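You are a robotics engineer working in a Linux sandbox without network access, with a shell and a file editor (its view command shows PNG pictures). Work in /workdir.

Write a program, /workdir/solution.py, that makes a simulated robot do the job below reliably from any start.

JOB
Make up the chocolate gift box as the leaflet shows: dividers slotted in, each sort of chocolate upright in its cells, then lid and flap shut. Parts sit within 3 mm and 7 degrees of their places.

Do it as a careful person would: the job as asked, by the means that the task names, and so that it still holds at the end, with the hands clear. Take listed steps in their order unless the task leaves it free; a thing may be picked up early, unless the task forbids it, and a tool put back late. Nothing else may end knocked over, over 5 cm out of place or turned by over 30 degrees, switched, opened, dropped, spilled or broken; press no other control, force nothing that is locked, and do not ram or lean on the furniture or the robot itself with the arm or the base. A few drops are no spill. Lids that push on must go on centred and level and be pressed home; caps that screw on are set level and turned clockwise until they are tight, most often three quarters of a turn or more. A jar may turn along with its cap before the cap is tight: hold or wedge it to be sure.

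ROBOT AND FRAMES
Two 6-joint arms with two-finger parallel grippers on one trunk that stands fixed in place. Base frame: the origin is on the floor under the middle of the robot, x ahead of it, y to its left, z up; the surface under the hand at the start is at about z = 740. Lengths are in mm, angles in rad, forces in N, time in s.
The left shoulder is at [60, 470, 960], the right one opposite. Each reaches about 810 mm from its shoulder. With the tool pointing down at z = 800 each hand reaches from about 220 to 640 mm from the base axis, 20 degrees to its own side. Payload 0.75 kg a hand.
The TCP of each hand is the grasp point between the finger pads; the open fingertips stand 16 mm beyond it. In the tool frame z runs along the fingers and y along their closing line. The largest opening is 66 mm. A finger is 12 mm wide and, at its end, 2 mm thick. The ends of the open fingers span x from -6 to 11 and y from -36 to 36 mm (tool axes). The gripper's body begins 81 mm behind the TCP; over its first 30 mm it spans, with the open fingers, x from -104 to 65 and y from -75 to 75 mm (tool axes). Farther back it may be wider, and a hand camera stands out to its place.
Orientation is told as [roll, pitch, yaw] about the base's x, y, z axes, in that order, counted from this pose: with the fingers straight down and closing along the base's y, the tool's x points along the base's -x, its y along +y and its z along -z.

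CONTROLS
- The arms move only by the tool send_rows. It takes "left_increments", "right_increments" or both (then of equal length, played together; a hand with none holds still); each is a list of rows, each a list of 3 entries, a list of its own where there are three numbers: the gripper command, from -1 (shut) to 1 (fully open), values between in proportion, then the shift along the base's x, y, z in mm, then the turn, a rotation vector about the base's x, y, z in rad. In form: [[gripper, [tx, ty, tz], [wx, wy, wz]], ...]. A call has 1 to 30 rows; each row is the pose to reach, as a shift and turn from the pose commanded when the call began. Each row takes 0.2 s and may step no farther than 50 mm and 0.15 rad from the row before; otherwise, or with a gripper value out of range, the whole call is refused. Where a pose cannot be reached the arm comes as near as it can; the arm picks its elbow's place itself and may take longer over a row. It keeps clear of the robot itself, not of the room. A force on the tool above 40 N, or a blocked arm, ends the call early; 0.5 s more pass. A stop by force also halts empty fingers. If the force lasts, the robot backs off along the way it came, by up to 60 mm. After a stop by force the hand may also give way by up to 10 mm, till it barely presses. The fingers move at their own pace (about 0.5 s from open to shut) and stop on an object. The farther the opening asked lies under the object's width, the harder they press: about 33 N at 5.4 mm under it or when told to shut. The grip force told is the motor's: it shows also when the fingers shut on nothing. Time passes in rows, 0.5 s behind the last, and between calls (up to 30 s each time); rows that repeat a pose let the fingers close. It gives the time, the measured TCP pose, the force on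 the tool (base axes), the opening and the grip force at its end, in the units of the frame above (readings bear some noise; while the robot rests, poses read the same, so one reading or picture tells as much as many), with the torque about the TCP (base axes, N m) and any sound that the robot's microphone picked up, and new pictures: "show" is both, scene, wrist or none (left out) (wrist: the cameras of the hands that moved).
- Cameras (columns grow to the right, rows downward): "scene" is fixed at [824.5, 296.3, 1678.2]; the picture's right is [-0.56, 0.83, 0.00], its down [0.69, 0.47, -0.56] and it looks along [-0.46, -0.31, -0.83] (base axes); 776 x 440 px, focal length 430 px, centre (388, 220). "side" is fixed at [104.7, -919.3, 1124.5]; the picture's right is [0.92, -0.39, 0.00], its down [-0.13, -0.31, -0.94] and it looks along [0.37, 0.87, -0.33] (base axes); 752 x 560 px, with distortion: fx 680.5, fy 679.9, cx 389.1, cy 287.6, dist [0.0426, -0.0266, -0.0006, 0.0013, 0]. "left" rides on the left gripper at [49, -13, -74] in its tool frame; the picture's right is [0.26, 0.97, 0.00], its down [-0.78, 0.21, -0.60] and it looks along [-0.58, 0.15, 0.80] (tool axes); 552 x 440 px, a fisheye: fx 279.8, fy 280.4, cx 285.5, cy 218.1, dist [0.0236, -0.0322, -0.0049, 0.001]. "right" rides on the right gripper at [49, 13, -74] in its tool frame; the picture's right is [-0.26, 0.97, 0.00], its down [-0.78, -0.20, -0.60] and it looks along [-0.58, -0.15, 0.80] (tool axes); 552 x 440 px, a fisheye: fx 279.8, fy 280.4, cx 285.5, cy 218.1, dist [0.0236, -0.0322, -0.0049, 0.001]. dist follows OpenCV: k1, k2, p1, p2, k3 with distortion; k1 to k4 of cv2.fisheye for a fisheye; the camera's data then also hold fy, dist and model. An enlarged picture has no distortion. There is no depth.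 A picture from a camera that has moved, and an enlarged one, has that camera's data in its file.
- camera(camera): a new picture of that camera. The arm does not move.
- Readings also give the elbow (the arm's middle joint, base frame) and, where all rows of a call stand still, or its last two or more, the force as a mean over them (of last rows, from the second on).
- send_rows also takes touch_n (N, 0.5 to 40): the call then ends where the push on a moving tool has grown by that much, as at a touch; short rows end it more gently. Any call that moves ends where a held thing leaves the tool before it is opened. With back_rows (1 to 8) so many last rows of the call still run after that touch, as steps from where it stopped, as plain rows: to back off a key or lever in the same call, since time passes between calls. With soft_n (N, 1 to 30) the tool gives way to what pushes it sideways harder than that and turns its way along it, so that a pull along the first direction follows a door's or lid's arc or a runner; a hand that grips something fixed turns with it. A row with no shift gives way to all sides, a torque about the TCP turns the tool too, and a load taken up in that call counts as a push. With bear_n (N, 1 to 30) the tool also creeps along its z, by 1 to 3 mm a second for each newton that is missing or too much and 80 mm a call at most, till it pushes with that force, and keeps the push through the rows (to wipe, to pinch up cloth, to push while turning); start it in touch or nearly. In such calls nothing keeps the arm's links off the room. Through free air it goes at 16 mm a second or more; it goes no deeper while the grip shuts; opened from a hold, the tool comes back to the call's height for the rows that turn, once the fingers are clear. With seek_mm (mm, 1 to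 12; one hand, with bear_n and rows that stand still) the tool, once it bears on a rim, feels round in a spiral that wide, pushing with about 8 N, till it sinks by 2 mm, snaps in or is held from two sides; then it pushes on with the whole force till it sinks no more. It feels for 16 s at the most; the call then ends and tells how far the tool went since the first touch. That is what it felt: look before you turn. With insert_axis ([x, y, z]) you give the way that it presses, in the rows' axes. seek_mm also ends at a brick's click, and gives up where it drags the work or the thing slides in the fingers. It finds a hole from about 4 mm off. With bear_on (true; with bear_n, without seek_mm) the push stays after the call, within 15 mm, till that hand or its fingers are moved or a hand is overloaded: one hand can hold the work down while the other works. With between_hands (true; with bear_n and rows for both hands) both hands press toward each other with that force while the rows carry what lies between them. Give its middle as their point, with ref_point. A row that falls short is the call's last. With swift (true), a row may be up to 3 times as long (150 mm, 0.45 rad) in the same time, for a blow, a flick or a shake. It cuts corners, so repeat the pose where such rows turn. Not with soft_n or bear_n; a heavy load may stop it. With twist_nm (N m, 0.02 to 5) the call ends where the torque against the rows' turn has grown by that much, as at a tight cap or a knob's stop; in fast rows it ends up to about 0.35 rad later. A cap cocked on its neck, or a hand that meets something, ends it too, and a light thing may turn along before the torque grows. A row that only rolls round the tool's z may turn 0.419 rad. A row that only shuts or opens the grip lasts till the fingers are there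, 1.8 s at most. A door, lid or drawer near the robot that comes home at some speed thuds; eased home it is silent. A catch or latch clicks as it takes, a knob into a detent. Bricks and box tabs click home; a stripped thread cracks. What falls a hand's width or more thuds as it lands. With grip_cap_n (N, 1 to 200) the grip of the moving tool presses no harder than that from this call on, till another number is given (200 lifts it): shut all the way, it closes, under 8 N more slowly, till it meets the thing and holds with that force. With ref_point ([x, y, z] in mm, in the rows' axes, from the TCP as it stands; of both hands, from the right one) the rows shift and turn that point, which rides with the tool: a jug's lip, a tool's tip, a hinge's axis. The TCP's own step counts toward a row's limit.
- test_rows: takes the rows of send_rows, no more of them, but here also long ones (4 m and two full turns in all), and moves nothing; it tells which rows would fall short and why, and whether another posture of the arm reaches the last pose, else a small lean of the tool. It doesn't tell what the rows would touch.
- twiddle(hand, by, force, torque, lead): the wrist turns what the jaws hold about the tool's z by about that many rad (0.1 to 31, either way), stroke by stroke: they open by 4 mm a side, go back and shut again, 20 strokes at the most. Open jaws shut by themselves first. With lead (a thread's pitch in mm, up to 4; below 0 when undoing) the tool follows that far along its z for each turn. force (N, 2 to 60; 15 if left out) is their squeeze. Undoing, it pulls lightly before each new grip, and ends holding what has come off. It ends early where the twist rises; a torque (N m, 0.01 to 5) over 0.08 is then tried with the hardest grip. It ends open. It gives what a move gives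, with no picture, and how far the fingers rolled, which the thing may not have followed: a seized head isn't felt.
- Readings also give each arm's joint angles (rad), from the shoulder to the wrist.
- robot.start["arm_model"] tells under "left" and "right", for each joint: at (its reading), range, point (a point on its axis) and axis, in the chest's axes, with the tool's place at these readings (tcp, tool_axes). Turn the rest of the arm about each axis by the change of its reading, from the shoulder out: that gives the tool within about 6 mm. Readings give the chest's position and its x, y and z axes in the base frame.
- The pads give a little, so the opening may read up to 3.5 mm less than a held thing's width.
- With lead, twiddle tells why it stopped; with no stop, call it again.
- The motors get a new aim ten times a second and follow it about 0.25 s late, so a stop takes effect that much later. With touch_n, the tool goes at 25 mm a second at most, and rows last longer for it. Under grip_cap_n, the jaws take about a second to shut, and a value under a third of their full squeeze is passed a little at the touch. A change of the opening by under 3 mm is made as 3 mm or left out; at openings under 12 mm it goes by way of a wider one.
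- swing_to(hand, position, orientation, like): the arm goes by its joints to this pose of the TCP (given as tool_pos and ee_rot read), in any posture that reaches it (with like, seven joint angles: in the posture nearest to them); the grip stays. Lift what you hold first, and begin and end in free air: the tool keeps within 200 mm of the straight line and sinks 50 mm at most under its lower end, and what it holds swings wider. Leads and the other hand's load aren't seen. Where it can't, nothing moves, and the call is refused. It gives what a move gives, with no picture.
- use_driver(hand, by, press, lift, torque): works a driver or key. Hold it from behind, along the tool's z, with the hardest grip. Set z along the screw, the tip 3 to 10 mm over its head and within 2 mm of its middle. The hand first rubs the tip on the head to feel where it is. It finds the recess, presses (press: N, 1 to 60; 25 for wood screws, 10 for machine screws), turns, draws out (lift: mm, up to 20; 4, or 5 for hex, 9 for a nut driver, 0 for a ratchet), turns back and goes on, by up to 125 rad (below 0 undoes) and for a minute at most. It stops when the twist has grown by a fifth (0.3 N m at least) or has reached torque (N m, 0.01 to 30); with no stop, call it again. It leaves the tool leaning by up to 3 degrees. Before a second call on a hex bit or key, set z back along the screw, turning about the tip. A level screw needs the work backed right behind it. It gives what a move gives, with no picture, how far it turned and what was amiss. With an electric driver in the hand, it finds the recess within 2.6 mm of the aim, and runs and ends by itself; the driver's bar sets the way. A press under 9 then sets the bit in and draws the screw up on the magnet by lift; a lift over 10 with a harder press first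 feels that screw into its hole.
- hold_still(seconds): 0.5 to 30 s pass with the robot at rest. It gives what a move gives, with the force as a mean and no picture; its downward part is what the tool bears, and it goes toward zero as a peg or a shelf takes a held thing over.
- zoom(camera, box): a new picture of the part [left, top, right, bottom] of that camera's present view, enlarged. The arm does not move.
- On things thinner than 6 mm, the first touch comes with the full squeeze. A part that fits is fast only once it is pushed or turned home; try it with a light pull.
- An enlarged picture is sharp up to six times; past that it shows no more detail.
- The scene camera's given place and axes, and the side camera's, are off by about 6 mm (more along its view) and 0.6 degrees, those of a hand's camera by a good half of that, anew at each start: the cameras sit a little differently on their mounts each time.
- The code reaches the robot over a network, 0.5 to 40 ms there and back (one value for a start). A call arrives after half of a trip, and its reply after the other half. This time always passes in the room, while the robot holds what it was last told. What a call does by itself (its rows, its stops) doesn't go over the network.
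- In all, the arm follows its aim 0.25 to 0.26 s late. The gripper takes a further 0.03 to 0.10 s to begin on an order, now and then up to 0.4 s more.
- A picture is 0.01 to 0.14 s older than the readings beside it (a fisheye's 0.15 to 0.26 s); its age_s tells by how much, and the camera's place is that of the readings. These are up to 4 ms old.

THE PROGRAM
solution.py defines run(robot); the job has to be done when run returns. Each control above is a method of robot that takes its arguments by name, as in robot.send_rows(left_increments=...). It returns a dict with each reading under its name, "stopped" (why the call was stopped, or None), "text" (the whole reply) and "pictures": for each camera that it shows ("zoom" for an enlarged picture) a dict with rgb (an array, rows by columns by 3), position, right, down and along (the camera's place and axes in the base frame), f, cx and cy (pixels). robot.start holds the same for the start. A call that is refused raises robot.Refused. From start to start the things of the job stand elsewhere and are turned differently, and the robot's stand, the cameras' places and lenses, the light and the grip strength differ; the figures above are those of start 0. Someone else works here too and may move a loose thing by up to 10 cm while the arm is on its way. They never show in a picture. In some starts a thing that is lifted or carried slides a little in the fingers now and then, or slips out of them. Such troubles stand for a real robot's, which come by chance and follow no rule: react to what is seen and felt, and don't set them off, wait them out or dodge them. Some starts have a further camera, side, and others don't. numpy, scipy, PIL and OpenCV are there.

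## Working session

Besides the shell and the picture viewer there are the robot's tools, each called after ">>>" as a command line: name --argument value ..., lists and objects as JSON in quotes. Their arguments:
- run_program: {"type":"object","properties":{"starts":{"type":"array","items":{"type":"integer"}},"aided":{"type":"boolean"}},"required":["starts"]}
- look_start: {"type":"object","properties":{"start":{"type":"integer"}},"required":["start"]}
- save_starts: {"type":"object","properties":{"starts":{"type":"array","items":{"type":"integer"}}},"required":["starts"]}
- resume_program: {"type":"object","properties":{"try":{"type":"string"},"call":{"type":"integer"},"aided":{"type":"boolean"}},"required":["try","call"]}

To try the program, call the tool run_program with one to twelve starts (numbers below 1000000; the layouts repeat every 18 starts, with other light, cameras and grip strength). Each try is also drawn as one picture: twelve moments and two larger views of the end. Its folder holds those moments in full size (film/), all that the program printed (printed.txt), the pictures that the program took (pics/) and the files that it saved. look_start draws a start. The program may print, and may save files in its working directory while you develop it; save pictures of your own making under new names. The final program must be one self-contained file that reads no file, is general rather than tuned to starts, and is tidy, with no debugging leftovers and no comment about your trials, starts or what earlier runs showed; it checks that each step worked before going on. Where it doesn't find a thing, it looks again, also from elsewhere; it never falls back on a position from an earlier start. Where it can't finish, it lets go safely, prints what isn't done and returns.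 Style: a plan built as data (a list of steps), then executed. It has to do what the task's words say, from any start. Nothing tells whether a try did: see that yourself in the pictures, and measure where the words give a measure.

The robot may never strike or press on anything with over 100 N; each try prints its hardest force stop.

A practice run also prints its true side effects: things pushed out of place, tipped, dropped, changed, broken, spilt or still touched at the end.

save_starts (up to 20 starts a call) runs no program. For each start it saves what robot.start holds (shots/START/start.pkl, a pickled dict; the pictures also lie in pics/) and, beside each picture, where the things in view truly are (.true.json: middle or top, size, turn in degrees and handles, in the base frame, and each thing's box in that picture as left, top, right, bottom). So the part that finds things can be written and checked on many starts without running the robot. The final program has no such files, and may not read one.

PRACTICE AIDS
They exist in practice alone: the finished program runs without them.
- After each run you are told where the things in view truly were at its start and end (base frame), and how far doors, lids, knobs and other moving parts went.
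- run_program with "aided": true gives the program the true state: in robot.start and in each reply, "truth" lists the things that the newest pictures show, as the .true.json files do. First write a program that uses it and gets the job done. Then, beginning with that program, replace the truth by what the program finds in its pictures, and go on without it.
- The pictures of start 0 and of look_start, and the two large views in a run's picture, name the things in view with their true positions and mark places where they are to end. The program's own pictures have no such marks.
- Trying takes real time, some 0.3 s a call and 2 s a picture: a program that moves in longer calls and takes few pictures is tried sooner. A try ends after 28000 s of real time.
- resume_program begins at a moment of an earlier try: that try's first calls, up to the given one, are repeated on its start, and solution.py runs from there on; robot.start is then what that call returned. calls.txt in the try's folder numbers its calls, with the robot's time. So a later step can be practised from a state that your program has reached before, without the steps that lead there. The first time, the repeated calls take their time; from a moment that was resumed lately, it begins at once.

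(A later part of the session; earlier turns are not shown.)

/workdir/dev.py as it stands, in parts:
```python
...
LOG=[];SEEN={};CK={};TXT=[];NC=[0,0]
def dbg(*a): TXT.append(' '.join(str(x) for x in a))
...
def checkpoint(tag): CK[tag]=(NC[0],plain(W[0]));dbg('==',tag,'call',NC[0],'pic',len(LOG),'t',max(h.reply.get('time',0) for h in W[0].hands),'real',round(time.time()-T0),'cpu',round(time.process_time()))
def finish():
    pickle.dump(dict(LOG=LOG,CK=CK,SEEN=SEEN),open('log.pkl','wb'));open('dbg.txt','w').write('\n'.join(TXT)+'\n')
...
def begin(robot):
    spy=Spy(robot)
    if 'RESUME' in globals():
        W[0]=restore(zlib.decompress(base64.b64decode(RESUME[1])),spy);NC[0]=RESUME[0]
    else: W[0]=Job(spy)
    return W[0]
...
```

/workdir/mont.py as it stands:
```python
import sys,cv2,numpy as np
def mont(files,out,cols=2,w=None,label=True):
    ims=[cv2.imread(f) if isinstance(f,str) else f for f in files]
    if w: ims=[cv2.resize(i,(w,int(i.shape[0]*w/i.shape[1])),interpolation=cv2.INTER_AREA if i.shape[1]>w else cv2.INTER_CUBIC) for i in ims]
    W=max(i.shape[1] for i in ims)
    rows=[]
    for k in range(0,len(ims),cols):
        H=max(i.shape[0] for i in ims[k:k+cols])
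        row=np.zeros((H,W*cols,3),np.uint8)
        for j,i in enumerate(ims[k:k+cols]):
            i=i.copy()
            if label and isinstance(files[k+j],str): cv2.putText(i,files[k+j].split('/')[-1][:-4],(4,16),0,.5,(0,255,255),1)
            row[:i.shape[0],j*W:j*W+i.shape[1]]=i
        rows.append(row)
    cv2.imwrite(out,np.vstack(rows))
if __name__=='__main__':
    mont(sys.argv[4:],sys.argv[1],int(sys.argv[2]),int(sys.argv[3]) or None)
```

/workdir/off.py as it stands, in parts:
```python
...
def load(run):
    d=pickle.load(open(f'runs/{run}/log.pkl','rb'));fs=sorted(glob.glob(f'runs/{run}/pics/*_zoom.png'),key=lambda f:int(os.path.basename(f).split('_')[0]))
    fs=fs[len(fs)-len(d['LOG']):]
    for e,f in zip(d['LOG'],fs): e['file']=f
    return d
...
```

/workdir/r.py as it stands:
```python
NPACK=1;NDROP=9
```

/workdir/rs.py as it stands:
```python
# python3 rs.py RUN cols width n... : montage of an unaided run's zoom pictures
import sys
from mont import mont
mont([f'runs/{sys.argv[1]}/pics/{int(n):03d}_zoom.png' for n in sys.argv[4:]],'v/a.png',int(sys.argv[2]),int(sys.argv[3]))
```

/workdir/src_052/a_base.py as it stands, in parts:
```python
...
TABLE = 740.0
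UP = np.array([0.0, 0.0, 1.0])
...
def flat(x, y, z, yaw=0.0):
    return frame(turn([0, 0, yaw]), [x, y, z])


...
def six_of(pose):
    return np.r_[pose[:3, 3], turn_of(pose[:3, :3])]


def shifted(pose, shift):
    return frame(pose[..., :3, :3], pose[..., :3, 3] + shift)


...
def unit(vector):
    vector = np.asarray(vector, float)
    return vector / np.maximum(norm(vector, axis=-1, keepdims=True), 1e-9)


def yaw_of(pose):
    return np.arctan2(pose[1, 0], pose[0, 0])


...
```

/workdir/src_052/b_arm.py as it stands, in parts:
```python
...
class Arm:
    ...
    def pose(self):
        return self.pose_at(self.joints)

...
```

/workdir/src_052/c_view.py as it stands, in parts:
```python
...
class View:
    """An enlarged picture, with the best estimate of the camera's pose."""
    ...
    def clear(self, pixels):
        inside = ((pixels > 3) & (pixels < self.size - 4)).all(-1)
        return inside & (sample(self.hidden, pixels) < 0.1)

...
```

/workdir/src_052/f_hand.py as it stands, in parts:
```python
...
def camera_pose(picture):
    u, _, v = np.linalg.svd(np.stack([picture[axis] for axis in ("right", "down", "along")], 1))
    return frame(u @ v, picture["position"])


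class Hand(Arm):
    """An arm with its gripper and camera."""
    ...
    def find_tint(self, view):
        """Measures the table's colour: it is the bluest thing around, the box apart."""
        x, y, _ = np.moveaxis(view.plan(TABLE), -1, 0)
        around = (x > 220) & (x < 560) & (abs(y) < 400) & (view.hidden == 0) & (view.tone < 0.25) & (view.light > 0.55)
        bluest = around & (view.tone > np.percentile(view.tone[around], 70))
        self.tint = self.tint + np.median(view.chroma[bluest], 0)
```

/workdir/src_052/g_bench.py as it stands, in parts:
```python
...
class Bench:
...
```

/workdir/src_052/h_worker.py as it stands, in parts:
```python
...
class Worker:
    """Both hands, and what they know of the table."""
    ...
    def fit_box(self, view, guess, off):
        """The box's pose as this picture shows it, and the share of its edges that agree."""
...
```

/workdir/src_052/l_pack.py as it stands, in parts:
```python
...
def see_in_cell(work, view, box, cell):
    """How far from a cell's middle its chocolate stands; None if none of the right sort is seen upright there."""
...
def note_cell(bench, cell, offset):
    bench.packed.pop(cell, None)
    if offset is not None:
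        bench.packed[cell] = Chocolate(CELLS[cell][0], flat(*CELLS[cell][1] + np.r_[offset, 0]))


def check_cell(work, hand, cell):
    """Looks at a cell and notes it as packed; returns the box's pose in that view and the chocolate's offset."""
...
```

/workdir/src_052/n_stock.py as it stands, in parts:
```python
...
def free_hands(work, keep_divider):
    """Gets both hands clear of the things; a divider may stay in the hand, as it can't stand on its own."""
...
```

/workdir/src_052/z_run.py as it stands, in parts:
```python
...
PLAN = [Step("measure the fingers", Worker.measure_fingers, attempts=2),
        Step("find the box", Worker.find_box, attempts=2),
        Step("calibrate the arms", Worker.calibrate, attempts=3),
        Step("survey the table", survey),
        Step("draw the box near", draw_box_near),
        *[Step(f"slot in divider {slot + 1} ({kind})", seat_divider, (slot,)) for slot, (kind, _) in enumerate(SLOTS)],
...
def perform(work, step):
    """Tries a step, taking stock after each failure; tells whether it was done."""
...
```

```bash
cd /workdir && cat mk.sh fin.sh; cat dev.py; echo ------; cat e13.py; echo ------; cat e21.py; echo -----; cat off.py; cat res.py; cat ed.py
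```

```text
#!/bin/bash
cd /workdir; cat src/[a-z]_*.py "$@" > /workdir/solution.py
#!/bin/bash
# final build: no dbg lines
cd /workdir; cat src/[a-z]_*.py | grep -v '^ *dbg(' > solution.py; python3 -m py_compile solution.py && wc -l solution.py; grep -n "dbg\|BOXLOG\|truth" solution.py


# ---- development only
import pickle, time, io, base64, zlib, traceback
np.set_printoptions(precision=1,suppress=True,linewidth=170)
LOG=[];SEEN={};CK={};TXT=[];NC=[0,0]
def dbg(*a): TXT.append(' '.join(str(x) for x in a))
def plain(w):
    st=dict(bench={k:v for k,v in w.bench.__dict__.items()},hands=[{k:v for k,v in h.__dict__.items() if k not in('robot','reply')} for h in w.hands],rest={k:v for k,v in w.__dict__.items() if k not in('bench','hands','left','right')})
    b=io.BytesIO()
    class P(pickle.Pickler):
        def persistent_id(s,o): return o.__name__ if o in (Chocolate,Divider) else None if isinstance(o,type) else None
    class P(pickle.Pickler):
        def persistent_id(s,o): return o.__name__ if isinstance(o,type) and o.__name__ in('Chocolate','Divider') else None
        def reducer_override(s,o):
            if type(o).__name__ in('Chocolate','Divider'): return type(o),tuple(o.__dict__.values())
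            return NotImplemented
    P(b).dump(st);return b.getvalue()
def restore(data,robot=None):
    class U(pickle.Unpickler):
        def persistent_load(s,n): return globals()[n]
    st=U(io.BytesIO(data)).load();w=Job.__new__(Job);w.bench=Bench(**st['bench']);w.__dict__.update(st['rest']);hs=[]
    w.bench.boards=[b if not isinstance(b,tuple) else b[0]@flat(0,0,0,np.pi/2*(b[1][0]>b[1][1])) for b in w.bench.boards]
    for d in st['hands']:
        h=Hand.__new__(Hand);h.doubt=0;h.__dict__.update(d);h.robot=robot;hs.append(h)
        if robot: h.reply=robot.start
    w.left,w.right=w.hands=tuple(hs);return w
class Spy:
    def __init__(s,robot): s.r=robot;s.start=robot.start;s.Refused=robot.Refused;s.truth(robot.start)
    def truth(s,r):
        for t in r.get('truth',[]): SEEN[(t['name'],tuple(t['centre']))]=t
    def __getattr__(s,n):
        def call(**k):
            r=getattr(s.r,n)(**k);NC[0]+=1;NC[1]+=n=='zoom';s.truth(r);s.last=r
            for l in r['text'].split('\n'):
                if l.startswith('heard'): dbg('   ',r['time'],l)
            if globals().get('TRACE') and n=='send_rows': dbg('  T',NC[0],trace(s.r.camera(camera='scene')['truth'],r,k))
            return r
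        return call
_look=Hand.look
def look(self,points):
    v=_look(self,points);r=self.robot.last;c=r['pictures']['zoom']
    import sys
    f=sys._getframe(1);names=[]
    while f and len(names)<5: names.append(f.f_code.co_name);f=f.f_back
    LOG.append(dict(n=len(LOG),call=NC[0],time=self.reply['time'],hand=self.name,stack=names,state=plain(W[0]),pic={k:x for k,x in c.items() if k!='rgb'},truth=r.get('truth')))
    return v
Hand.look=look
W=[None]
def checkpoint(tag): CK[tag]=(NC[0],plain(W[0]));dbg('==',tag,'call',NC[0],'pic',len(LOG),'t',max(h.reply.get('time',0) for h in W[0].hands),'real',round(time.time()-T0),'cpu',round(time.process_time()))
def finish():
    pickle.dump(dict(LOG=LOG,CK=CK,SEEN=SEEN),open('log.pkl','wb'));open('dbg.txt','w').write('\n'.join(TXT)+'\n')
T0=time.time()
def begin(robot):
    spy=Spy(robot)
    if 'RESUME' in globals():
        W[0]=restore(zlib.decompress(base64.b64decode(RESUME[1])),spy);NC[0]=RESUME[0]
    else: W[0]=Job(spy)
    return W[0]
def truth_chocs(w):
    for t in SEEN.values():
        if t['name'].endswith('chocolate'):
            s={'foi':'foil','sta':'star','nut':'nut'}[t['name'][:3]];w.bench.chocolates.append(Chocolate(s,flat(t['centre'][0],t['centre'][1],t['centre'][2]-HEIGHT[s]/2)))

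def _wrap(cls,name,after):
    o=getattr(cls,name)
    def f(self,*a,**k):
        n=NC[0];r=o(self,*a,**k);after(self,NC[0]-n,r,*a,**k);return r
    setattr(cls,name,f)
_wrap(Arm,'settle',lambda h,n,r,goal,**k: dbg('      settle',h.name,n,h.error(goal)*[1,1,1e3],'call',NC[0]))
_wrap(Arm,'grip',lambda h,n,r,*a,**k: dbg('      grip',h.name,round(float(a[0]),1),h.width,h.reply.get(h.name+'_gripper_force'),h.pose[:3,3],'call',NC[0]))
_follow=Arm.follow
def follow(h,path,*a,**k):
    q=h.joints;_follow(h,path,*a,**k)
    if globals().get('JLOG') and abs(path[-1]-q).max()<.15: dbg('         want',(path[-1]-q)*1e3,'miss',(h.joints-path[-1])*1e3,'sag',h.sag*1e3,'band',h.band*1e3)
Arm.follow=follow
BOXLOG=0
def truth_near(h,p,R=None):
    T=h.robot.last.get('truth') or [];T=[t for t in T if t['name'].endswith('chocolate') and norm(np.array(t['centre'])-p)<30]
    return [(t['name'][:4],t['centre'],t['tilt']) for t in T]
_travel=Worker.travel
def travel(w,hand,goal,*a,**k):
    try: return _travel(w,hand,goal,*a,**k)
    except Trouble:
        CK['noway']=(NC[0],plain(w),hand.name,goal);raise
Worker.travel=travel

def trace(T,r,k):
    b=[t for t in T if 'box' in t['name']];name='left' if 'left_increments' in k else 'right';h=getattr(W[0],name)
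    if not b: return 'no box'
    b=b[0];R=about(2,np.radians(b['yaw']))[:2,:2];o={}
    for t in T:
        if t['name'].endswith('chocolate') and t['centre'][2]<775:
            p=(np.array(t['centre'][:2])-b['centre'][:2])@R
            if (abs(p)<[85,65]).all(): q=np.round(p/41-[.5,0]);o[int((1-q[1])*4+q[0]+2)]=(p-(q+[.5,0])*41).round().astype(int).tolist()
    return f"{b['centre']} {b['yaw']} {b['tilt']} tool {np.array(r[name+'_tool_pos'])} w{r[name+'_width']} f{np.array(r[name+'_wrist_force'])} "+' '.join(f'{k}:{v[0]},{v[1]}' for k,v in sorted(o.items()))
------
Job=Worker
def run(robot):
    w=begin(robot);failures=Exception
    names=['fing','find','cal','survey','near']+[f'div{k}' for k in range(5)]+[f'choc{k}' for k in range(1,13)]+['insp','lid','flap']
    def wrapped(f):
        def g(*a,**k):
            try: return f(*a,**k)
            except failures as t:
                dbg('!!',repr(t),[f'{x.name}' for x in traceback.extract_tb(t.__traceback__)][1:],'call',NC[0],'pic',len(LOG));CK[f'fail{len(CK)}']=(NC[0],plain(w));raise
        return g
    globals()['take_stock']=wrapped(take_stock)
    try:
        for n,step in list(zip(names,PLAN))[names.index(RESUME[2])+1 if 'RESUME' in globals() else 0:]:
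            step.action=wrapped(step.action)
            if not perform(w,step): print('GAVE UP',n);break
            checkpoint(n)
            if n=='survey' or n=='near': b=w.bench;dbg(len(b.boards),[d.kind[0] for d in b.dividers],len(b.chocolates),b.box[:2,3],round(np.degrees(yaw_of(b.box))))
            if n==globals().get('STOP'): return
        free_hands(w,False)
    finally: finish()
------
Job=Worker
def inbox_truth(robot,w):
    T=robot.camera(camera='scene')['truth'];NC[0]+=1;P=w.bench.box;B=[t for t in T if 'box' in t['name']]
    return ('box',B[0]['centre'] if B else None,'divz',[t['centre'][2] for t in T if 'divider' in t['name'] and t['centre'][2]>756],
      [(t['name'][:3],carry(inv(P),t['centre']).round().astype(int).tolist(),t['tilt']) for t in T if t['name'].endswith('chocolate') and w.bench.in_box(np.array(t['centre'])) and all(norm(carry(P,e.middle)-t['centre'])>8 for e in w.bench.packed.values())])
def run(robot):
    w=begin(robot);b=w.bench;rng=np.random.default_rng(int(abs(robot.start['left_tool_pos'][0])*10))
    try:
        if 'RESUME' not in globals():
            for step in PLAN[:10+NPACK]:
                if not perform(w,step): return
        checkpoint('ready');hand=None
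        for k in range(NDROP):
            try:
                if hand is None or hand.held is None:
                    if not b.chocolates: break
                    c=min(b.chocolates,key=lambda e:-round(e.axis[2])+norm(e.middle-b.box[:3,3])/1000)
                    hand,rise=pick_chocolate(w,c)
                p=carry(b.box,[rng.uniform(-68,68),rng.uniform(-50,40),0])
                opts=frame(np.array([tool_turn(y,rng.uniform(-.6,.6)) for y in SPINS]),p+rng.uniform(72,95)*UP)
                w.travel(hand,opts[(w.rate(hand,opts,hand.balls())+rng.uniform(0,2,len(opts))).argmin()])
                sort=hand.held.sort;hand.grip(50);hand.take(None);n=len(b.packed)
                checkpoint(f'drop{k}')
                for attempt in range(3):
                    try:
                        if attempt: free_hands(w,False)
                        v=look_into_box(w,w.right,attempt)
                        dbg('DROP' if not attempt else 'again',k,sort,inbox_truth(robot,w))
                        strays=review_cells(w,v)
                        if not strays: dbg('RESULT',k,'no stray; packed',n,len(b.packed),inbox_truth(robot,w));break
                        b.chocolates=strays+[e for e in b.chocolates if not b.in_box(e.middle)]
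                        hand,rise=pick_stray(w,strays[0])
                        b.chocolates=[e for e in b.chocolates if not b.in_box(e.middle)]
                        dbg('RESULT',k,'picked at',attempt,inbox_truth(robot,w));break
                    except Trouble as t: dbg('!!',t,'pic',len(LOG))
                else:
                    dbg('RESULT',k,'FAILED',inbox_truth(robot,w));return
            except Trouble as t:
                dbg('!! outer',t);free_hands(w,False)
                if c in b.chocolates: b.chocolates.remove(c)
    finally: finish()
-----
# offline helpers: load library + logs
import glob,pickle,os,sys
os.system('cat src/[a-y]_*.py dev.py > m/lib.py')
exec(compile(open('m/lib.py').read(),'m/lib.py','exec'),globals())
if 'Job' not in globals(): Job=Worker
from mont import mont
def load(run):
    d=pickle.load(open(f'runs/{run}/log.pkl','rb'));fs=sorted(glob.glob(f'runs/{run}/pics/*_zoom.png'),key=lambda f:int(os.path.basename(f).split('_')[0]))
    fs=fs[len(fs)-len(d['LOG']):]
    for e,f in zip(d['LOG'],fs): e['file']=f
    return d
class FakeRobot:
    def __init__(s,e): s.e=e;s.start={};s.last={}
    def zoom(s,**k): return dict(pictures=dict(zoom=dict(s.e['pic'],rgb=cv2.imread(s.e['file'])[...,::-1])))
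def at(e):
    w=restore(e['state'],FakeRobot(e));h=getattr(w,e['hand']);return w,h
Hand.look=_look
def view_of(e,**attrs):
    w,h=at(e);h.__dict__.update(attrs);return w,h,w.look(h,np.array([[400,0,740.],[420,20,740]]))
def bgr(v): return np.ascontiguousarray(v.rgb[...,::-1].clip(0,255).astype(np.uint8))
def dots(im,px,col,r=1):
    for p in px: cv2.circle(im,tuple(int(x) for x in np.clip(p*8,-1e5,1e5)),int(r*8),col,-1,cv2.LINE_AA,3)
def tints(d):
    out={}
    for e in d['LOG']:
        if 'calibrate' in e['stack'] and e['hand'] not in out:
            w,h,v=view_of(e,tint=np.zeros(2));h.find_tint(v);out[e['hand']]=h.tint
    return out
def draw_choc(im,v,c,col=(0,255,0),T=None):
    P=inv(v.pose)@c.pose
    for colour,corners in layers(c.sort,P):
        cv2.polylines(im,[cv2.convexHull((v.pixel(carry(P,corners))*16).astype(np.int32))],True,col,1,cv2.LINE_AA,4)
def crop(im,px,r,size=300):
    M=np.array([[size/2/r,0,size/2-px[0]*size/2/r],[0,size/2/r,size/2-px[1]*size/2/r]]);return cv2.warpAffine(im,M,(size,size),flags=cv2.INTER_LINEAR)
def draw_edges(im,found,poses):
    for e,p in zip(found,poses):
        if len(e.points)==0: continue
        m=abs(e.misses(p));dots(im,e.pixels[m<1.2],(0,255,0));dots(im,e.pixels[m>=1.2],(0,0,255))
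def draw_solid(im,v,model,pose,col=(255,0,255)):
    P=carry(inv(v.pose)@pose,model.points);dots(im,v.pixel(P[P[:,2]>10]),col,.8)
def zoomed(v,c,size=600,span=48,edges=True,col=(0,255,0),gain=1):
    k=size/(span*v.focal/norm(c.middle-v.pose[:3,3]));m=v.spot(c.middle)
    im=crop((bgr(v)/255.)**(1/gain)*255,m,size/2/k,size).astype(np.uint8);P=inv(v.pose)@c.pose
    for colour,corners in layers(c.sort,P):
        cv2.polylines(im,[cv2.convexHull((((v.pixel(carry(P,corners))-m)*k+size/2)*16).astype(np.int32))],True,col,1,cv2.LINE_AA,4)
    if edges:
        e=chocolate_edges(v,c.sort,P,4);ms=abs(e.misses(P))<1.2
        dots(im,(e.pixels[ms]-m)*k+size/2,(255,255,0),1.2);dots(im,(e.pixels[~ms]-m)*k+size/2,(255,0,255),1.2)
    return im
def grid(ims,cols,f='v/a.png'):
    ims=ims+[ims[0]*0]*(-len(ims)%cols);cv2.imwrite(f,np.vstack([np.hstack(ims[k:k+cols]) for k in range(0,len(ims),cols)]))
def label(im,t): cv2.putText(im,t,(4,14),0,.45,(0,255,255),1,cv2.LINE_AA);return im
# python3 res.py RUN TAG [STOP] -> r.py with RESUME
import sys,pickle,zlib,base64
d=pickle.load(open(f'runs/{sys.argv[1]}/log.pkl','rb'));n,st=d['CK'][sys.argv[2]][:2] if sys.argv[2] in d['CK'] else (lambda e:(e['call'],e['state']))(d['LOG'][int(sys.argv[2])])
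open('r.py','w').write(f"RESUME=({n},{base64.b64encode(zlib.compress(st))!r},{sys.argv[2]!r})\n"+(f"STOP={sys.argv[3]!r}\n" if len(sys.argv)>3 else ''));print('resume call',n)
def sub(p,a,b,n=1):
    p='/workdir/'+p;s=open(p).read();assert a in s,(p,a);assert n==0 or s.count(a)==n,(p,a,s.count(a));open(p,'w').write(s.replace(a,b))
def between(p,a,b,new):
    p='/workdir/'+p;s=open(p).read();i=s.index(a);j=s.index(b,i) if b else len(s);open(p,'w').write(s[:i]+new+s[j:])
```

```bash
cd /workdir && cat src/h_worker.py; grep -n "def grip_pose" -A8 src/*.py
```

```text
# ------------------------------------------------------------------ moving and looking

LOOKING_TURNS = np.array([tool_turn(yaw, pitch) for yaw in np.radians(np.arange(0, 360, 15))
                          for pitch in np.arange(-1.0, 1.01, 0.1)])


class Worker:
    """Both hands, and what they know of the table."""

    def __init__(self, robot):
        self.left, self.right = self.hands = Hand(robot, "left"), Hand(robot, "right")
        self.bench = Bench()

    def other(self, hand):
        return self.right if hand is self.left else self.left

    def obstacles(self, hand, without=()):
        other = self.other(hand)
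        return self.bench.obstacles(without) + ([] if "hand" in without else other.blocks(other.pose))

    def rate(self, hand, poses, balls, without=(), least=2.0, ample=12.0):
        """The cost of tool poses: low with room for the joints and the gripper, endless without."""
        cost = np.full(len(poses), np.inf)
        q = hand.joints_for(poses)
        slack = np.minimum(q - JOINT_LOW, JOINT_HIGH - q)
        able = np.flatnonzero(slack.min(1) > 0)
        if len(able):
            gap = clearance(self.obstacles(hand, without), poses[able], balls)
            tight = np.maximum(1 - slack[able] / [0.2, 0.15, 0.4, 0.2, 0.2, 0.2], 0) ** 2
            cramped = np.maximum((ample - gap) / (ample - least), 0) ** 2
            cost[able] = np.where(gap >= least, 2 * tight.sum(1) + 3 * cramped + 0.1 * abs(q[able, 5]), np.inf)
        return cost

    def rate_grips(self, hand, tools, opening, thing, least, ample):
        """The cost of poses for gripping or setting down a thing, the room to draw back and to rise counted in."""
        without, balls = [thing, "hand"], gripper_balls(opening + 10)
        cost = self.rate(hand, tools, gripper_balls(opening), without, least, ample)
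        able = np.isfinite(cost)
        if able.any():
            gaps = [clearance(self.obstacles(hand, without), poses, balls[balls[:, 2] < -10])
                    for poses in (tools[able] @ flat(0, 0, -42), shifted(tools[able], 30 * UP))]
            cost[able] += np.maximum(3 - np.min(gaps, 0), 0)
        return cost

    def raised(self, hand, pose, height):
        """Joints for a pose lifted to a height, and drawn in as far as the arm's reach asks."""
        pose = shifted(pose, UP * max(height - pose[2, 3], 0))
        wrist = pose[:3, 3] - HAND * pose[:3, 2] - hand.shoulder
        excess = max(norm(wrist[:2]) - np.sqrt(575 ** 2 - wrist[2] ** 2), 0)
        return np.clip(hand.joints_for(shifted(pose, -excess * unit(wrist * [1, 1, 0]))), JOINT_LOW, JOINT_HIGH)

    def routes(self, hand, goal):
        """Ways to a goal as joint paths: plain ones first, the shortest ahead, then ones by chance places."""
        def path_through(stops):
            path = [hand.joints]
            for stop in stops + [hand.joints_for(goal)]:
                a, count = path[-1], int(np.ceil(abs((stop - path[-1]) * [23, 23, 19, 10.5, 10.5, 8.4]).max() - 0.01))
                path += [a + (stop - a) * k / count for k in range(1, count + 1)]

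        start, front = hand.pose, frame(tool_turn(-0.7 * hand.side), [270, 230 * hand.side, 0])
        plain = [path_through([])]
        for height in (815, 850, 900, 960, 1010):
            first, middle, last = (self.raised(hand, pose, max(height, 850 * (pose is front))) for pose in (start, front, goal))
            middle[5] = (first[5] + last[5]) / 2
            plain += [path_through([first, last]), path_through([first, middle, last])]
        yield from sorted(plain, key=len)
        chance = np.random.default_rng(0)
        for _ in range(120):
            ends = [shifted(pose, chance.normal([0, 0, 35], [40, 40, 15])) for pose in (start, goal)]
            heights = 0, chance.uniform(820, 1000)
            yield path_through([self.raised(hand, ends[k], heights[level]) for k, level in ((0, 0), (0, 1), (1, 1), (1, 0))])

    def travel(self, hand, goal):
        """Takes the first way that keeps clear of everything known, or else the clearest.

        The margin grows with the distance from the way's ends, as a moving arm strays from its path.
        """
        obstacles, balls = self.obstacles(hand), hand.balls()
        if hand.adrift and clearance(obstacles, hand.pose[None], balls)[0] > 10:
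            hand.anchor()
        best, least = None, np.inf
        for tried, path in enumerate(self.routes(hand, goal)):
            if least < 2 or least < 6 and tried > 10:
                break
            fine = np.vstack([path[:1]] + [a + (b - a) * [[1 / 3], [2 / 3], [1]] for a, b in zip(path, path[1:])])
            poses = hand.pose_at(fine)
            gaps = clearance(obstacles, poses, balls)
            run = np.r_[0, np.cumsum(norm(np.diff(poses[:, :3, 3], axis=0), axis=1))]
            margin = np.minimum(26, np.minimum(gaps[0] + run / 8, gaps[-1] + (run[-1] - run) / 8))
            short = ((margin - gaps) / np.maximum(margin / 14, 1)).max()
            if short < least:
                best, least = path, short
        if least > 10:
            raise Trouble(f"the {hand.name} hand has no clear way")
        if len(best) > 1:
            hand.follow(best[1:])

    def backed_off(self, hand, pose, distance):
        """A pose drawn back along the fingers, or straight up where the arm can't do that."""
        back = pose @ flat(0, 0, -distance)
        return back if hand.slack(back) > -0.02 else hand.pose_at(self.raised(hand, pose, pose[2, 3] + distance))

    def let_go(self, hand, opening, lift):
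        hand.grip(opening, rows=5)
        hand.take(None)
        hand.move(shifted(hand.pose, 14 * UP), shifted(hand.pose, lift * UP), step=8)

    def park(self, hand):
        goal = frame(tool_turn(0.1 * hand.side), [300, 480 * hand.side, 940])
        if norm((hand.pose - goal)[:3, 3]) > 60:
            self.travel(hand, goal)

    def viewpoint(self, hand, point, distance, slant=0.0, azimuth=None, roll=0.0, reserved=()):
        """A tool pose that sees a point past the fingers, as near to the wanted direction as can be.

        It keeps clear of the poses that are reserved for the other hand.
        """
        if azimuth is None:
            azimuth = np.arctan2(*(point - hand.shoulder)[1::-1])
        wanted = about(2, azimuth) @ about(1, -slant) @ -UP
        turns = np.tile(LOOKING_TURNS, (3, 1, 1))
        ranges = np.repeat([distance, distance * 1.2, distance * 1.5], len(LOOKING_TURNS))
        sights = turns @ CLEAR_VIEW
        poses = frame(turns, point - sights * ranges[:, None] - turns @ hand.lens[:3, 3])
        cost = (6 * np.arccos(np.clip(sights @ wanted, -1, 1)) + 3 * (ranges / distance - 1)
                + 0.8 * abs(wrap(hand.joints_for(poses)[:, 5] - roll)))
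        cost[hand.slack(poses) <= 0] = np.inf
        few = np.argsort(cost)[:150]
        cost = cost[few] + self.rate(hand, poses[few], hand.balls(), least=12, ample=30)
        for pose in reserved:
            cost += np.maximum(22 - clearance(self.other(hand).blocks(pose), poses[few], hand.balls()), 0) ** 2 / 30
        if not np.isfinite(cost.min()):
            raise Trouble(f"the {hand.name} hand finds no place to look from")
        return poses[few[cost.argmin()]]

    def look(self, hand, points):
        view = hand.look(points)
        other = self.other(hand)
        for shape in other.shapes():
            middle = shape.mean(0)
            view.hide(carry(inv(view.pose) @ other.pose, shape + 4 * np.sign(shape - middle)))
        return view

    def look_down(self, hand, point, radius, distance, **direction):
        self.travel(hand, self.viewpoint(hand, np.array(point, float), distance, **direction))
        return self.look(hand, point + block_corners(np.array([[-radius, -radius, 0], [radius, radius, 0]])))

    # -------------------------------------------------------------- seeing the box

    def look_at_box(self, hand):
        reach = np.array([[-HALF_X - 14, -HALF_Y - 14, 0], [HALF_X + 14, HALF_Y + 14, RIM + 25]])
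        return self.look(hand, carry(self.bench.box, block_corners(reach)))

    def fit_box(self, view, guess, off):
        """The box's pose as this picture shows it, and the share of its edges that agree."""
        start = inv(view.pose) @ guess
        parts = self.bench.parts()
        view = view.without([carry(guess @ each.pose, each.hull(1.5)) for each in self.bench.packed.values()]
                            + [carry(hand.pose @ hand.hold, hand.held.hull(2))
                               for hand in self.hands if hand.held not in (None, "box")])
        rigid = len(parts) - 2 * (self.bench.lid > 0)

        def place(x):
            box = start @ nudge(x)
            return [box @ pose for _, pose in parts]

        def find(poses, reach):
            return all_edges(view, [(model, pose) for (model, _), pose in zip(parts, poses)], reach, rigid)

        x, _, found = fit(place, find, [off] * 3 + [off / 200] * 3, narrowing(off * view.focal / start[2, 3].clip(80)))
        dbg('      box', [(e.agreeing(p), e.expected) for e, p in zip(found, place(x))], x * [1, 1, 1, 57, 57, 57]) if BOXLOG else 0
        walls = share_agreeing(found[:1], place(x)) if self.bench.lid else 1
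        return guess @ nudge(x), min(walls + 0.15, share_agreeing(found, place(x)))

    def search_box(self, view, around, within):
        fits = [self.fit_box(view, guess, 14) for guess in box_guesses(view, around, within)]
        return next((pose for pose, share in fits if share > 0.6), None)

    def see_box(self, view, off=6.0, guess=None):
        """The box's pose as the arm that took this picture has to aim for it."""
        guess, fits = self.bench.box if guess is None else guess, []
        for x, y, wider in ((0, 0, 1), (7, 7, 1.3), (-7, -7, 1.3), (7, -7, 1.3), (-7, 7, 1.3), (0, 0, 3)):
            fits.append(self.fit_box(view, guess @ flat(x, y, 0), off * wider))
            if fits[-1][1] > 0.8:
                break
        box, share = max(fits, key=lambda each: each[1])
        if share < 0.6:
            raise Trouble("the box isn't where it was")
        self.bench.box = levelled(box)
        return box

    def find_box(self):
        for hand, point in ((self.left, (420, 80)), (self.right, (400, 0)), (self.left, (330, 200)),
                            (self.right, (350, -150)), (self.left, (520, 150))):
            self.park(self.other(hand))
            view = self.look_down(hand, (*point, TABLE), 280, 320, slant=0.25)
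            box = self.search_box(view, point, 200)
            if box is not None:
                self.bench.box = levelled(box)
                return
        raise Trouble("the box is nowhere to be seen")

    # -------------------------------------------------------------- calibration

    def measure_fingers(self):
        for hand in self.hands:
            hand.anchor()
        for hand in self.hands:
            for x in (380, 450, 320):
                self.travel(hand, frame(tool_turn(0, -0.1), [x, 380 * hand.side, 980]))
                try:
                    hand.find_lens()
                    break
                except Trouble as trouble:
                    print(trouble)
            else:
                raise Trouble(f"the {hand.name} camera's place can't be measured")

    def calibrate(self):
        """Finds each joint's offset from views of the box in several postures; one view may be a misfit.

        The left arm looks first and last, so that it shows if the box has moved meanwhile.
        """
        postures, sightings = [(0.3, 0, 300), (0.1, 1.5, 240), (0.8, 0, 280), (0.2, -1.5, 240)], []
        self.left.doubt = self.right.doubt = 20.0
        for hand, (slant, roll, distance) in [*product([self.left], postures[:2]), *product([self.right], postures),
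                                              *product([self.left], postures[2:])]:
            self.park(self.other(hand))
            self.travel(hand, self.viewpoint(hand, self.bench.box[:3, 3], distance, slant, roll=roll))
            view = self.look(hand, self.bench.box[:3, 3] + block_corners(np.outer([-1, 1], [150, 150, 0])))
            if roll == 0 and slant < 0.5:
                hand.find_tint(view)
            box, share = self.fit_box(view, self.bench.box, 14)
            box = box if share > 0.6 else self.search_box(view, self.bench.box[:3, 3], 110)
            if box is not None:
                sightings.append((hand, hand.joints, inv(hand.pose) @ box))
                misses = self.fit_joints(sightings)
        if len(sightings) > 6 and misses.max() > 3.5:
            del sightings[misses.max(1).argmax()]
        if len(sightings) < 6 or self.fit_joints(sightings).max() > 6:
            raise Trouble("the views of the box don't agree")
        self.left.doubt = self.right.doubt = 0.0

    def fit_joints(self, sightings):
        def misses(x):
            box = inv(flat(x[0], x[1], TABLE, x[2]))
            bias = dict(zip(self.hands, x[3:].reshape(2, 6)))
            return np.array([six_of(box @ forward(hand.shoulder, joints + bias[hand]) @ seen) / ([1.5] * 3 + [0.008] * 3)
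                             for hand, joints, seen in sightings])

        start = np.r_[self.bench.box[:2, 3], yaw_of(self.bench.box), self.left.bias, self.right.bias]
        x = least_squares(lambda x: np.r_[misses(x).ravel(), x[3:] / 0.025], start, x_scale="jac").x
        self.bench.box = flat(x[0], x[1], TABLE, x[2])
        self.left.bias, self.right.bias = x[3:].reshape(2, 6)
        return abs(misses(x))
src/j_box.py:5:def grip_pose(tips, yaw, lean=0.0):
src/j_box.py-6-    """The tool pose with its fingertips at a point."""
src/j_box.py-7-    return frame(tool_turn(yaw, lean), tips) @ flat(0, 0, -TIP)
src/j_box.py-8-
src/j_box.py-9-
src/j_box.py-10-# The box as balls: its bottom with the room that the flap needs to swing, and the open lid.
src/j_box.py-11-BOX_BALLS = np.vstack([balls_along([loop(HALF_X - 5, HALF_Y - 5, 5)] + [[[-82, y, 5], [82, y, 5]] for y in (-80, -32, 0, 32)], 5, 18),
src/j_box.py-12-                       balls_along([carry(lid_pose(LID_OPEN), loop(HALF_X, HALF_Y + 15, 0) - np.array([0, 15, 0]))], 5, 35)])
src/j_box.py-13-WALL_GRIPS = [grip_pose(tips, yaw + flip, lean)
```

```bash
cd /workdir && sed -n 1,75p src/c_view.py; sed -n 1,70p src/g_bench.py
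```

```text
# ------------------------------------------------------------------ pictures and edge fitting

FINE_REACH = 3.5


class View:
    """An enlarged picture, with the best estimate of the camera's pose."""

    def __init__(self, picture, pose, tint, hidden=0.0):
        self.rgb = cv2.GaussianBlur(picture["rgb"].astype(np.float32), (0, 0), 0.7)
        self.focal, self.centre = picture["f"], np.array([picture["cx"], picture["cy"]])
        self.size = np.array(self.rgb.shape[1::-1])
        self.picture, self.pose, self.tint = picture, pose, tint
        self.hidden = np.full(self.rgb.shape[:2], hidden, np.float32)
        red, green, blue = np.moveaxis(self.rgb, -1, 0)
        self.tone = (blue - red) / (blue + red + 12)            # blue high, gold low
        self.gilt = (blue - 0.7 * green) / 100                  # the same, but true to edges beside dark parts
        self.colour = self.rgb / 128
        self.light = np.sqrt(self.rgb.mean(-1) / 255)
        logs = np.log(self.rgb + 4)
        self.chroma = logs[..., ::2] - logs[..., 1:2] - np.float32(tint)    # red and blue over green; table: zero
        self.yellow = -self.chroma[..., 1]
        self.ruddy = self.chroma[..., 0] - 0.15 * self.yellow

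    @cached_property
    def outlines(self):
        """For each colour of a chocolate, an image that rises or changes at its outline."""
        return {"cocoa": ramp(self.ruddy, 0.6, 0.15), "red": ramp(self.ruddy, 1.3, 0.5),
                "cream": np.dstack([self.light, self.chroma]), "orange": 2 * ramp(self.light, 0.8, 0.3)}

    def pixel(self, seen):
        """Pixels of points given in the camera's frame."""
        return seen[..., :2] / np.maximum(seen[..., 2:], 3.0) * self.focal + self.centre

    def spot(self, points):
        return self.pixel(carry(inv(self.pose), points))

    def ray(self, pixels):
        return np.concatenate([(pixels - self.centre) / self.focal, np.ones_like(pixels[..., :1])], -1)

    def ground(self, pixels, height):
        """Where the pixels' rays meet a level plane."""
        rays = self.ray(np.asarray(pixels, float)) @ self.pose[:3, :3].T
        return self.pose[:3, 3] + rays * (height - self.pose[2, 3]) / np.minimum(rays[..., 2:], -1e-3)

    def plan(self, height):
        """Where each pixel's ray meets a level plane."""
        return self.ground(np.stack(np.meshgrid(*map(np.arange, self.size)), -1), height)

    def clear(self, pixels):
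        inside = ((pixels > 3) & (pixels < self.size - 4)).all(-1)
        return inside & (sample(self.hidden, pixels) < 0.1)

    def hide(self, seen):
        """Marks the outline of these points, in the camera's frame, as covered."""
        if (seen[:, 2] > 3).any():
            outline = np.clip(self.pixel(seen), -2e4, 2e4).astype(np.int32)
            cv2.fillConvexPoly(self.hidden, cv2.convexHull(outline), 1.0)

    def without(self, shapes):
        """The same picture with more things, given by their corners, marked as covered."""
        view = copy(self)
        view.hidden = self.hidden.copy()
        for corners in shapes:
            view.hide(carry(inv(self.pose), corners))
        return view

    def hazed(self):
        """The same picture with the ruddiness of dark parts toned down: the floor of a shaded cell is brownish too."""
        view = View(self.picture, self.pose, self.tint, self.hidden)
        red, green, blue = np.moveaxis(np.log(view.rgb / np.exp(np.float32(np.insert(self.tint, 1, 0))) + 25), -1, 0)
        view.ruddy = 1.45 * (red - 1.2 * green + 0.2 * blue) - 0.04
        return view


# ------------------------------------------------------------------ what is known of the table

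BOARD_TOP, BOARD_HALF = TABLE + 15, np.array([112.0, 137.0])      # the tray and the rack are alike
PLINTH = np.array([[-200, -700, TABLE], [200, 700, 836]])       # the robot's own base
LEAFLET_FOOT = 540.0


@dataclass(eq=False)
class Divider:
    kind: str
    pose: np.ndarray

    def hull(self, margin=0.5):
        half = DIVIDER_HALF[self.kind]
        return block_corners(np.array([[-half, -SKIN, 0], [half, SKIN, DIVIDER_HIGH]]) + [[-margin], [margin]])


@dataclass
class Bench:
    box: np.ndarray = None
    lid: float = LID_OPEN
    flap: float = 0.0
    seated: list = field(default_factory=list)          # numbers of the slots that hold a divider
    dividers: list = field(default_factory=list)        # those not in the box yet
    chocolates: list = field(default_factory=list)      # those not in their cells yet
    packed: dict = field(default_factory=dict)          # cell -> chocolate, posed in the box's frame
    filled: list = field(default_factory=list)          # cells in which a chocolate was let go
    boards: list = field(default_factory=list)          # the poses of tray and rack
    misses: list = field(default_factory=list)          # places where picking a chocolate failed
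    phantoms: list = field(default_factory=list)        # places where a close look showed none after all

    def in_box(self, point):
        return (abs(carry(inv(self.box), point)[:2]) < [HALF_X, HALF_Y]).all()

    def parts(self):
        """The box with its dividers, then lid and flap, in the box's frame."""
        return ([(BOX, np.eye(4))] + [(DIVIDERS[SLOTS[k][0]], SLOTS[k][1]) for k in self.seated]
                + [(LID, lid_pose(self.lid)), (FLAP, flap_pose(self.lid, self.flap))])

    def placed_chocolates(self):
        """Each chocolate with its pose in the base frame."""
        return ([(each, each.pose) for each in self.chocolates]
                + [(each, self.box @ each.pose) for each in self.packed.values()])

    def covers(self, box, eye, point):
        """The corners of those parts of the box, and of chocolates in it, that may hide a point from an eye."""
        shapes = []
        for model, pose in self.parts()[:-2]:
            ends = carry(inv(box @ pose), [eye, point])
            shapes += [carry(box @ pose, block_corners(block + [[-0.4], [0.4]])) for block in model.blocks
                       if not ((ends < block[0] - 8).all(0) | (ends > block[1] + 6).all(0)).any()]
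        return shapes + [carry(box @ each.pose, each.hull()) for each in self.packed.values()
                         if norm(carry(box, each.middle) - eye) < norm(point - eye)
                         and norm(carry(box, each.middle) - point) > 15]

    def supports(self, point, doubt=0.0):
        """The heights of what may lie under a point that is known only so well: table, board or box."""
        tops = [(pose, BOARD_HALF) for pose in self.boards] + [(shifted(self.box, FLOOR * UP), np.array([HALF_X, HALF_Y]))]
        outside = [(abs(carry(inv(pose), point)[:2]) - halves).max() for pose, halves in tops]
        return ([pose[2, 3] for (pose, _), far in zip(tops, outside) if far < doubt]
                + [TABLE] * int(min(outside) >= -doubt))

    def lid_blocks(self, angle):
        return [(self.box @ lid_pose(angle), np.array([[-HALF_X, -HALF_Y, 0], [HALF_X, HALF_Y, 4]]), False),
                (self.box @ flap_pose(angle, self.flap), FLAP.blocks[0], False)]

    def obstacles(self, without=()):
        """Blocks and cylinders: (pose, low and high corner, whether round)."""
```

```bash
cd /workdir && cat > o327.py <<'E'
exec(open('off.py').read())
import json
R='runs/052_start327/pics/'
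def V(n):
    j=json.load(open(f'{R}{n:03d}_zoom.json'));j['rgb']=cv2.imread(f'{R}{n:03d}_zoom.png')[...,::-1]
    return View(j,camera_pose(j),np.zeros(2))
w=Worker.__new__(Worker);w.bench=Bench();w.hands=();w.bench.seated=list(range(5))
v=V(838);h=Hand.__new__(Hand);h.tint=np.zeros(2);h.find_tint(v);tint=h.tint
class H: pass
w.left=None;truth_near=lambda *a:''
for n in (695,697,718,732,764,790,836,872,874,909):
    v=V(n);v=View(v.picture,v.pose,tint)
    w.bench.packed={}
    best=max((w.fit_box(v,flat(x,y,TABLE,np.radians(a)),12) for x in (315,335) for y in (30,50,70) for a in (-30,-42)),key=lambda e:e[1])
    box=best[0];w.bench.box=box
    for c in range(12): note_cell(w.bench,c,np.zeros(2))
    box,sh=w.fit_box(v,box,4)
    TXT.clear()
    o=[see_in_cell(w,v,box,c) for c in range(12)]
    print(n,box[:3,3],round(np.degrees(yaw_of(box))),round(sh,2),' '.join('--' if e is None else f'{k}:{e[0]:.1f},{e[1]:.1f}' for k,e in enumerate(o)))
E
timeout 550 python3 o327.py
```

```text
695 [330.5  25.9 731.9] -42 0.92 0:-1.0,0.8 1:0.2,4.1 2:-0.8,4.7 3:2.8,-4.3 4:1.4,2.1 5:1.8,5.6 6:0.8,3.4 7:1.9,-5.3 8:1.1,1.1 9:0.4,-1.2 10:0.5,0.4 11:3.7,4.0
697 [326.9  19.2 732. ] -42 0.85 0:-0.5,1.0 1:-0.4,4.9 2:-1.0,4.6 -- 4:1.3,2.1 5:1.4,4.9 6:1.0,3.3 -- 8:0.8,1.1 -- -- 11:3.9,2.7
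718 [327.7  21.2 733.7] -42 0.83 -- 1:1.1,0.1 2:-0.6,4.7 3:3.0,-4.8 4:1.2,2.1 5:1.5,5.1 6:0.8,3.0 -- 8:1.0,0.8 9:0.5,-1.8 -- --
732 [324.9  21.8 734.4] -42 0.86 -- 1:1.1,0.2 2:0.7,1.0 3:3.1,-4.4 4:1.0,2.2 5:1.6,5.2 6:0.7,2.9 7:2.0,-6.0 8:0.7,0.7 9:0.4,-1.8 10:0.0,0.3 11:3.2,3.8
764 [339.8  35.3 731.7] -37 0.86 0:-1.1,1.0 -- 2:1.4,0.4 3:0.8,0.1 4:1.3,2.3 5:1.7,4.8 6:1.3,2.6 7:2.5,-5.1 8:0.9,0.7 9:0.5,-1.7 10:-0.3,-0.4 --
790 [339.2  37.4 732. ] -37 0.88 -- 1:2.0,-0.3 2:1.4,0.2 3:0.8,-0.4 4:-0.5,0.4 5:1.8,4.9 6:1.4,2.6 7:2.6,-5.5 8:0.9,0.9 9:0.5,-1.6 10:-0.0,-0.6 11:3.7,2.2
836 [333.2  31.4 732.3] -36 0.89 0:-0.3,2.0 1:2.7,0.2 2:1.8,1.0 3:1.1,0.2 4:-0.1,1.4 5:-6.1,-2.9 6:1.4,3.6 7:2.7,-4.1 8:1.3,2.0 9:0.6,-0.7 10:0.6,0.1 11:3.9,2.7
872 [333.3  31.3 732.3] -36 0.94 0:-0.4,2.0 1:2.6,0.2 2:1.8,1.0 3:1.1,0.4 4:-0.0,1.3 5:-6.1,-3.0 6:1.3,3.4 7:2.7,-4.1 8:1.4,2.0 9:0.7,-0.6 10:0.5,0.3 11:3.8,2.7
874 [329.5  24.7 731.9] -36 0.8 0:-0.4,1.8 1:2.4,0.5 2:1.8,1.0 -- 4:0.0,1.2 5:-5.7,-3.7 6:1.9,3.1 7:2.9,-4.4 8:1.1,2.0 -- -- 11:4.1,2.0
909 [336.   32.5 732.4] -37 0.85 -- 1:-1.5,0.5 2:2.1,1.0 -- 4:0.0,1.4 5:-5.5,-3.3 6:1.9,3.3 7:3.1,-4.1 8:1.3,2.0 9:0.9,-0.6 10:0.3,0.2 11:3.7,2.8
```

```bash
cd /workdir && python3 - <<'E'
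import glob,os,json
from mont import mont
fs=sorted(glob.glob('runs/052_start327/pics/*_zoom.json'),key=lambda f:int(os.path.basename(f).split('_')[0]))
sel=[]
for f in fs:
    n=int(os.path.basename(f).split('_')[0]);j=json.load(open(f));p=j['position']
    if 280<n<696 and abs(p[1]-30)<110 and p[0]<430 and 870<p[2]<930: sel.append(n)
print(sel)
E
```

```text
[288, 291, 310, 333, 359, 370, 382, 410, 436, 449, 463, 477, 485, 495, 504, 527, 532, 550, 576, 585, 587, 608, 649, 656, 680, 693]
```

```bash
cd /workdir && ls runs/052_start327/pics | grep zoom.png | awk -F_ '$1>=280 && $1<=696{printf "%s ", $1}'; python3 rs.py 052_start327 5 304 310 333 359 382 410 436 463 477 485 495 504 527 532 550 576 585 587 608 649 656
```

```text
284 287 288 290 291 294 295 299 300 302 303 310 316 319 333 335 342 345 359 361 368 370 382 384 392 394 410 412 421 423 436 439 446 449 463 465 474 477 485 487 493 495 504 507 515 518 527 532 550 555 562 568 573 576 585 587 608 611 614 620 628 634 642 647 649 656 659 664 672 678 680 693 695 
```

View /workdir/v/a.png

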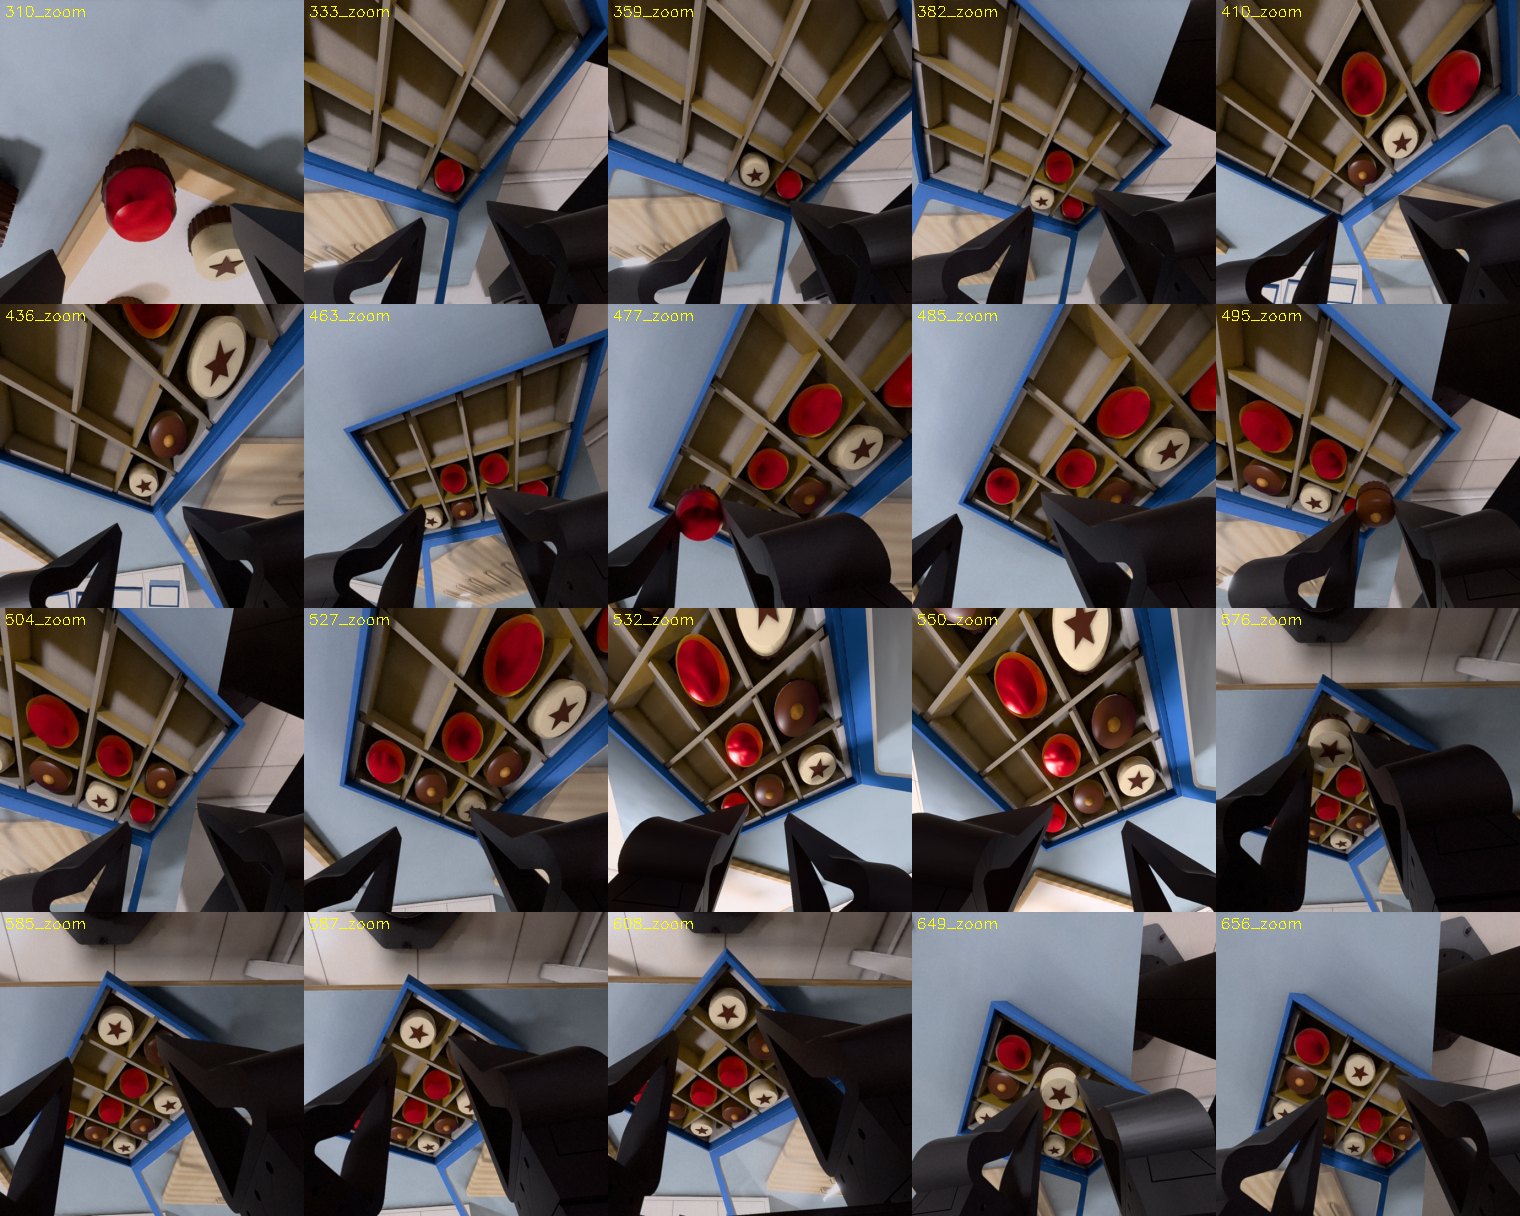

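```bash
cd /workdir && cat > e22.py <<'E'
Job=Worker
def true_state(robot,w):
    T=robot.camera(camera='scene')['truth'];NC[0]+=1;b=[t for t in T if 'box' in t['name']]
    return (b[0]['centre'],b[0]['yaw'],b[0]['tilt']) if b else None
def run(robot):
    w=begin(robot);b=w.bench;rng=np.random.default_rng(int(abs(robot.start['left_tool_pos'][0])*10));G=globals()
    _set,_draw=set_in_cell,draw_to_middle
    def set_off(work,hand,pose):
        t=pose@inv(hand.hold);x=unit(np.cross(t[:3,1],UP))
        _set(work,hand,shifted(pose,x*rng.choice([-1,1])*rng.uniform(2.5,4.5)+t[:3,1]*[1,1,0]*rng.uniform(-1.5,1.5)))
    def draw(work,cell,offset,hands):
        G['JLOG']=1;dbg('DRAW',cell,offset,'call',NC[0],'pic',len(LOG));before=work.bench.box;sags=[h.sag.copy() for h in work.hands];n=NC[0]
        try: h=_draw(work,cell,offset,hands)
        finally: G['JLOG']=0
        try:
            o=check_cell(work,h,cell)[1]
        except Trouble as t: o=np.array([99.,99,99])
        six=six_of(inv(before)@work.bench.box)
        dbg('RESULT',cell,h.name,'from',offset[:2],'to',o[:2],'calls',NC[0]-n,'box',six[[0,1,5]]*[1,1,57],'dsag',(h.sag-sags[work.hands.index(h)])*1e3,'w',h.width)
        return h
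    G['set_in_cell'],G['draw_to_middle']=set_off,draw
    try:
        if 'RESUME' not in G:
            for step in PLAN[:10]:
                if not perform(w,step): return
        checkpoint('ready')
        for step in PLAN[10:10+NPACK]:
            if not perform(w,step): return
        free_hands(w,False)
    finally: finish()
E
echo "NPACK=9" > r.py; ./mk.sh dev.py e22.py r.py
```

```text
(no output)
```

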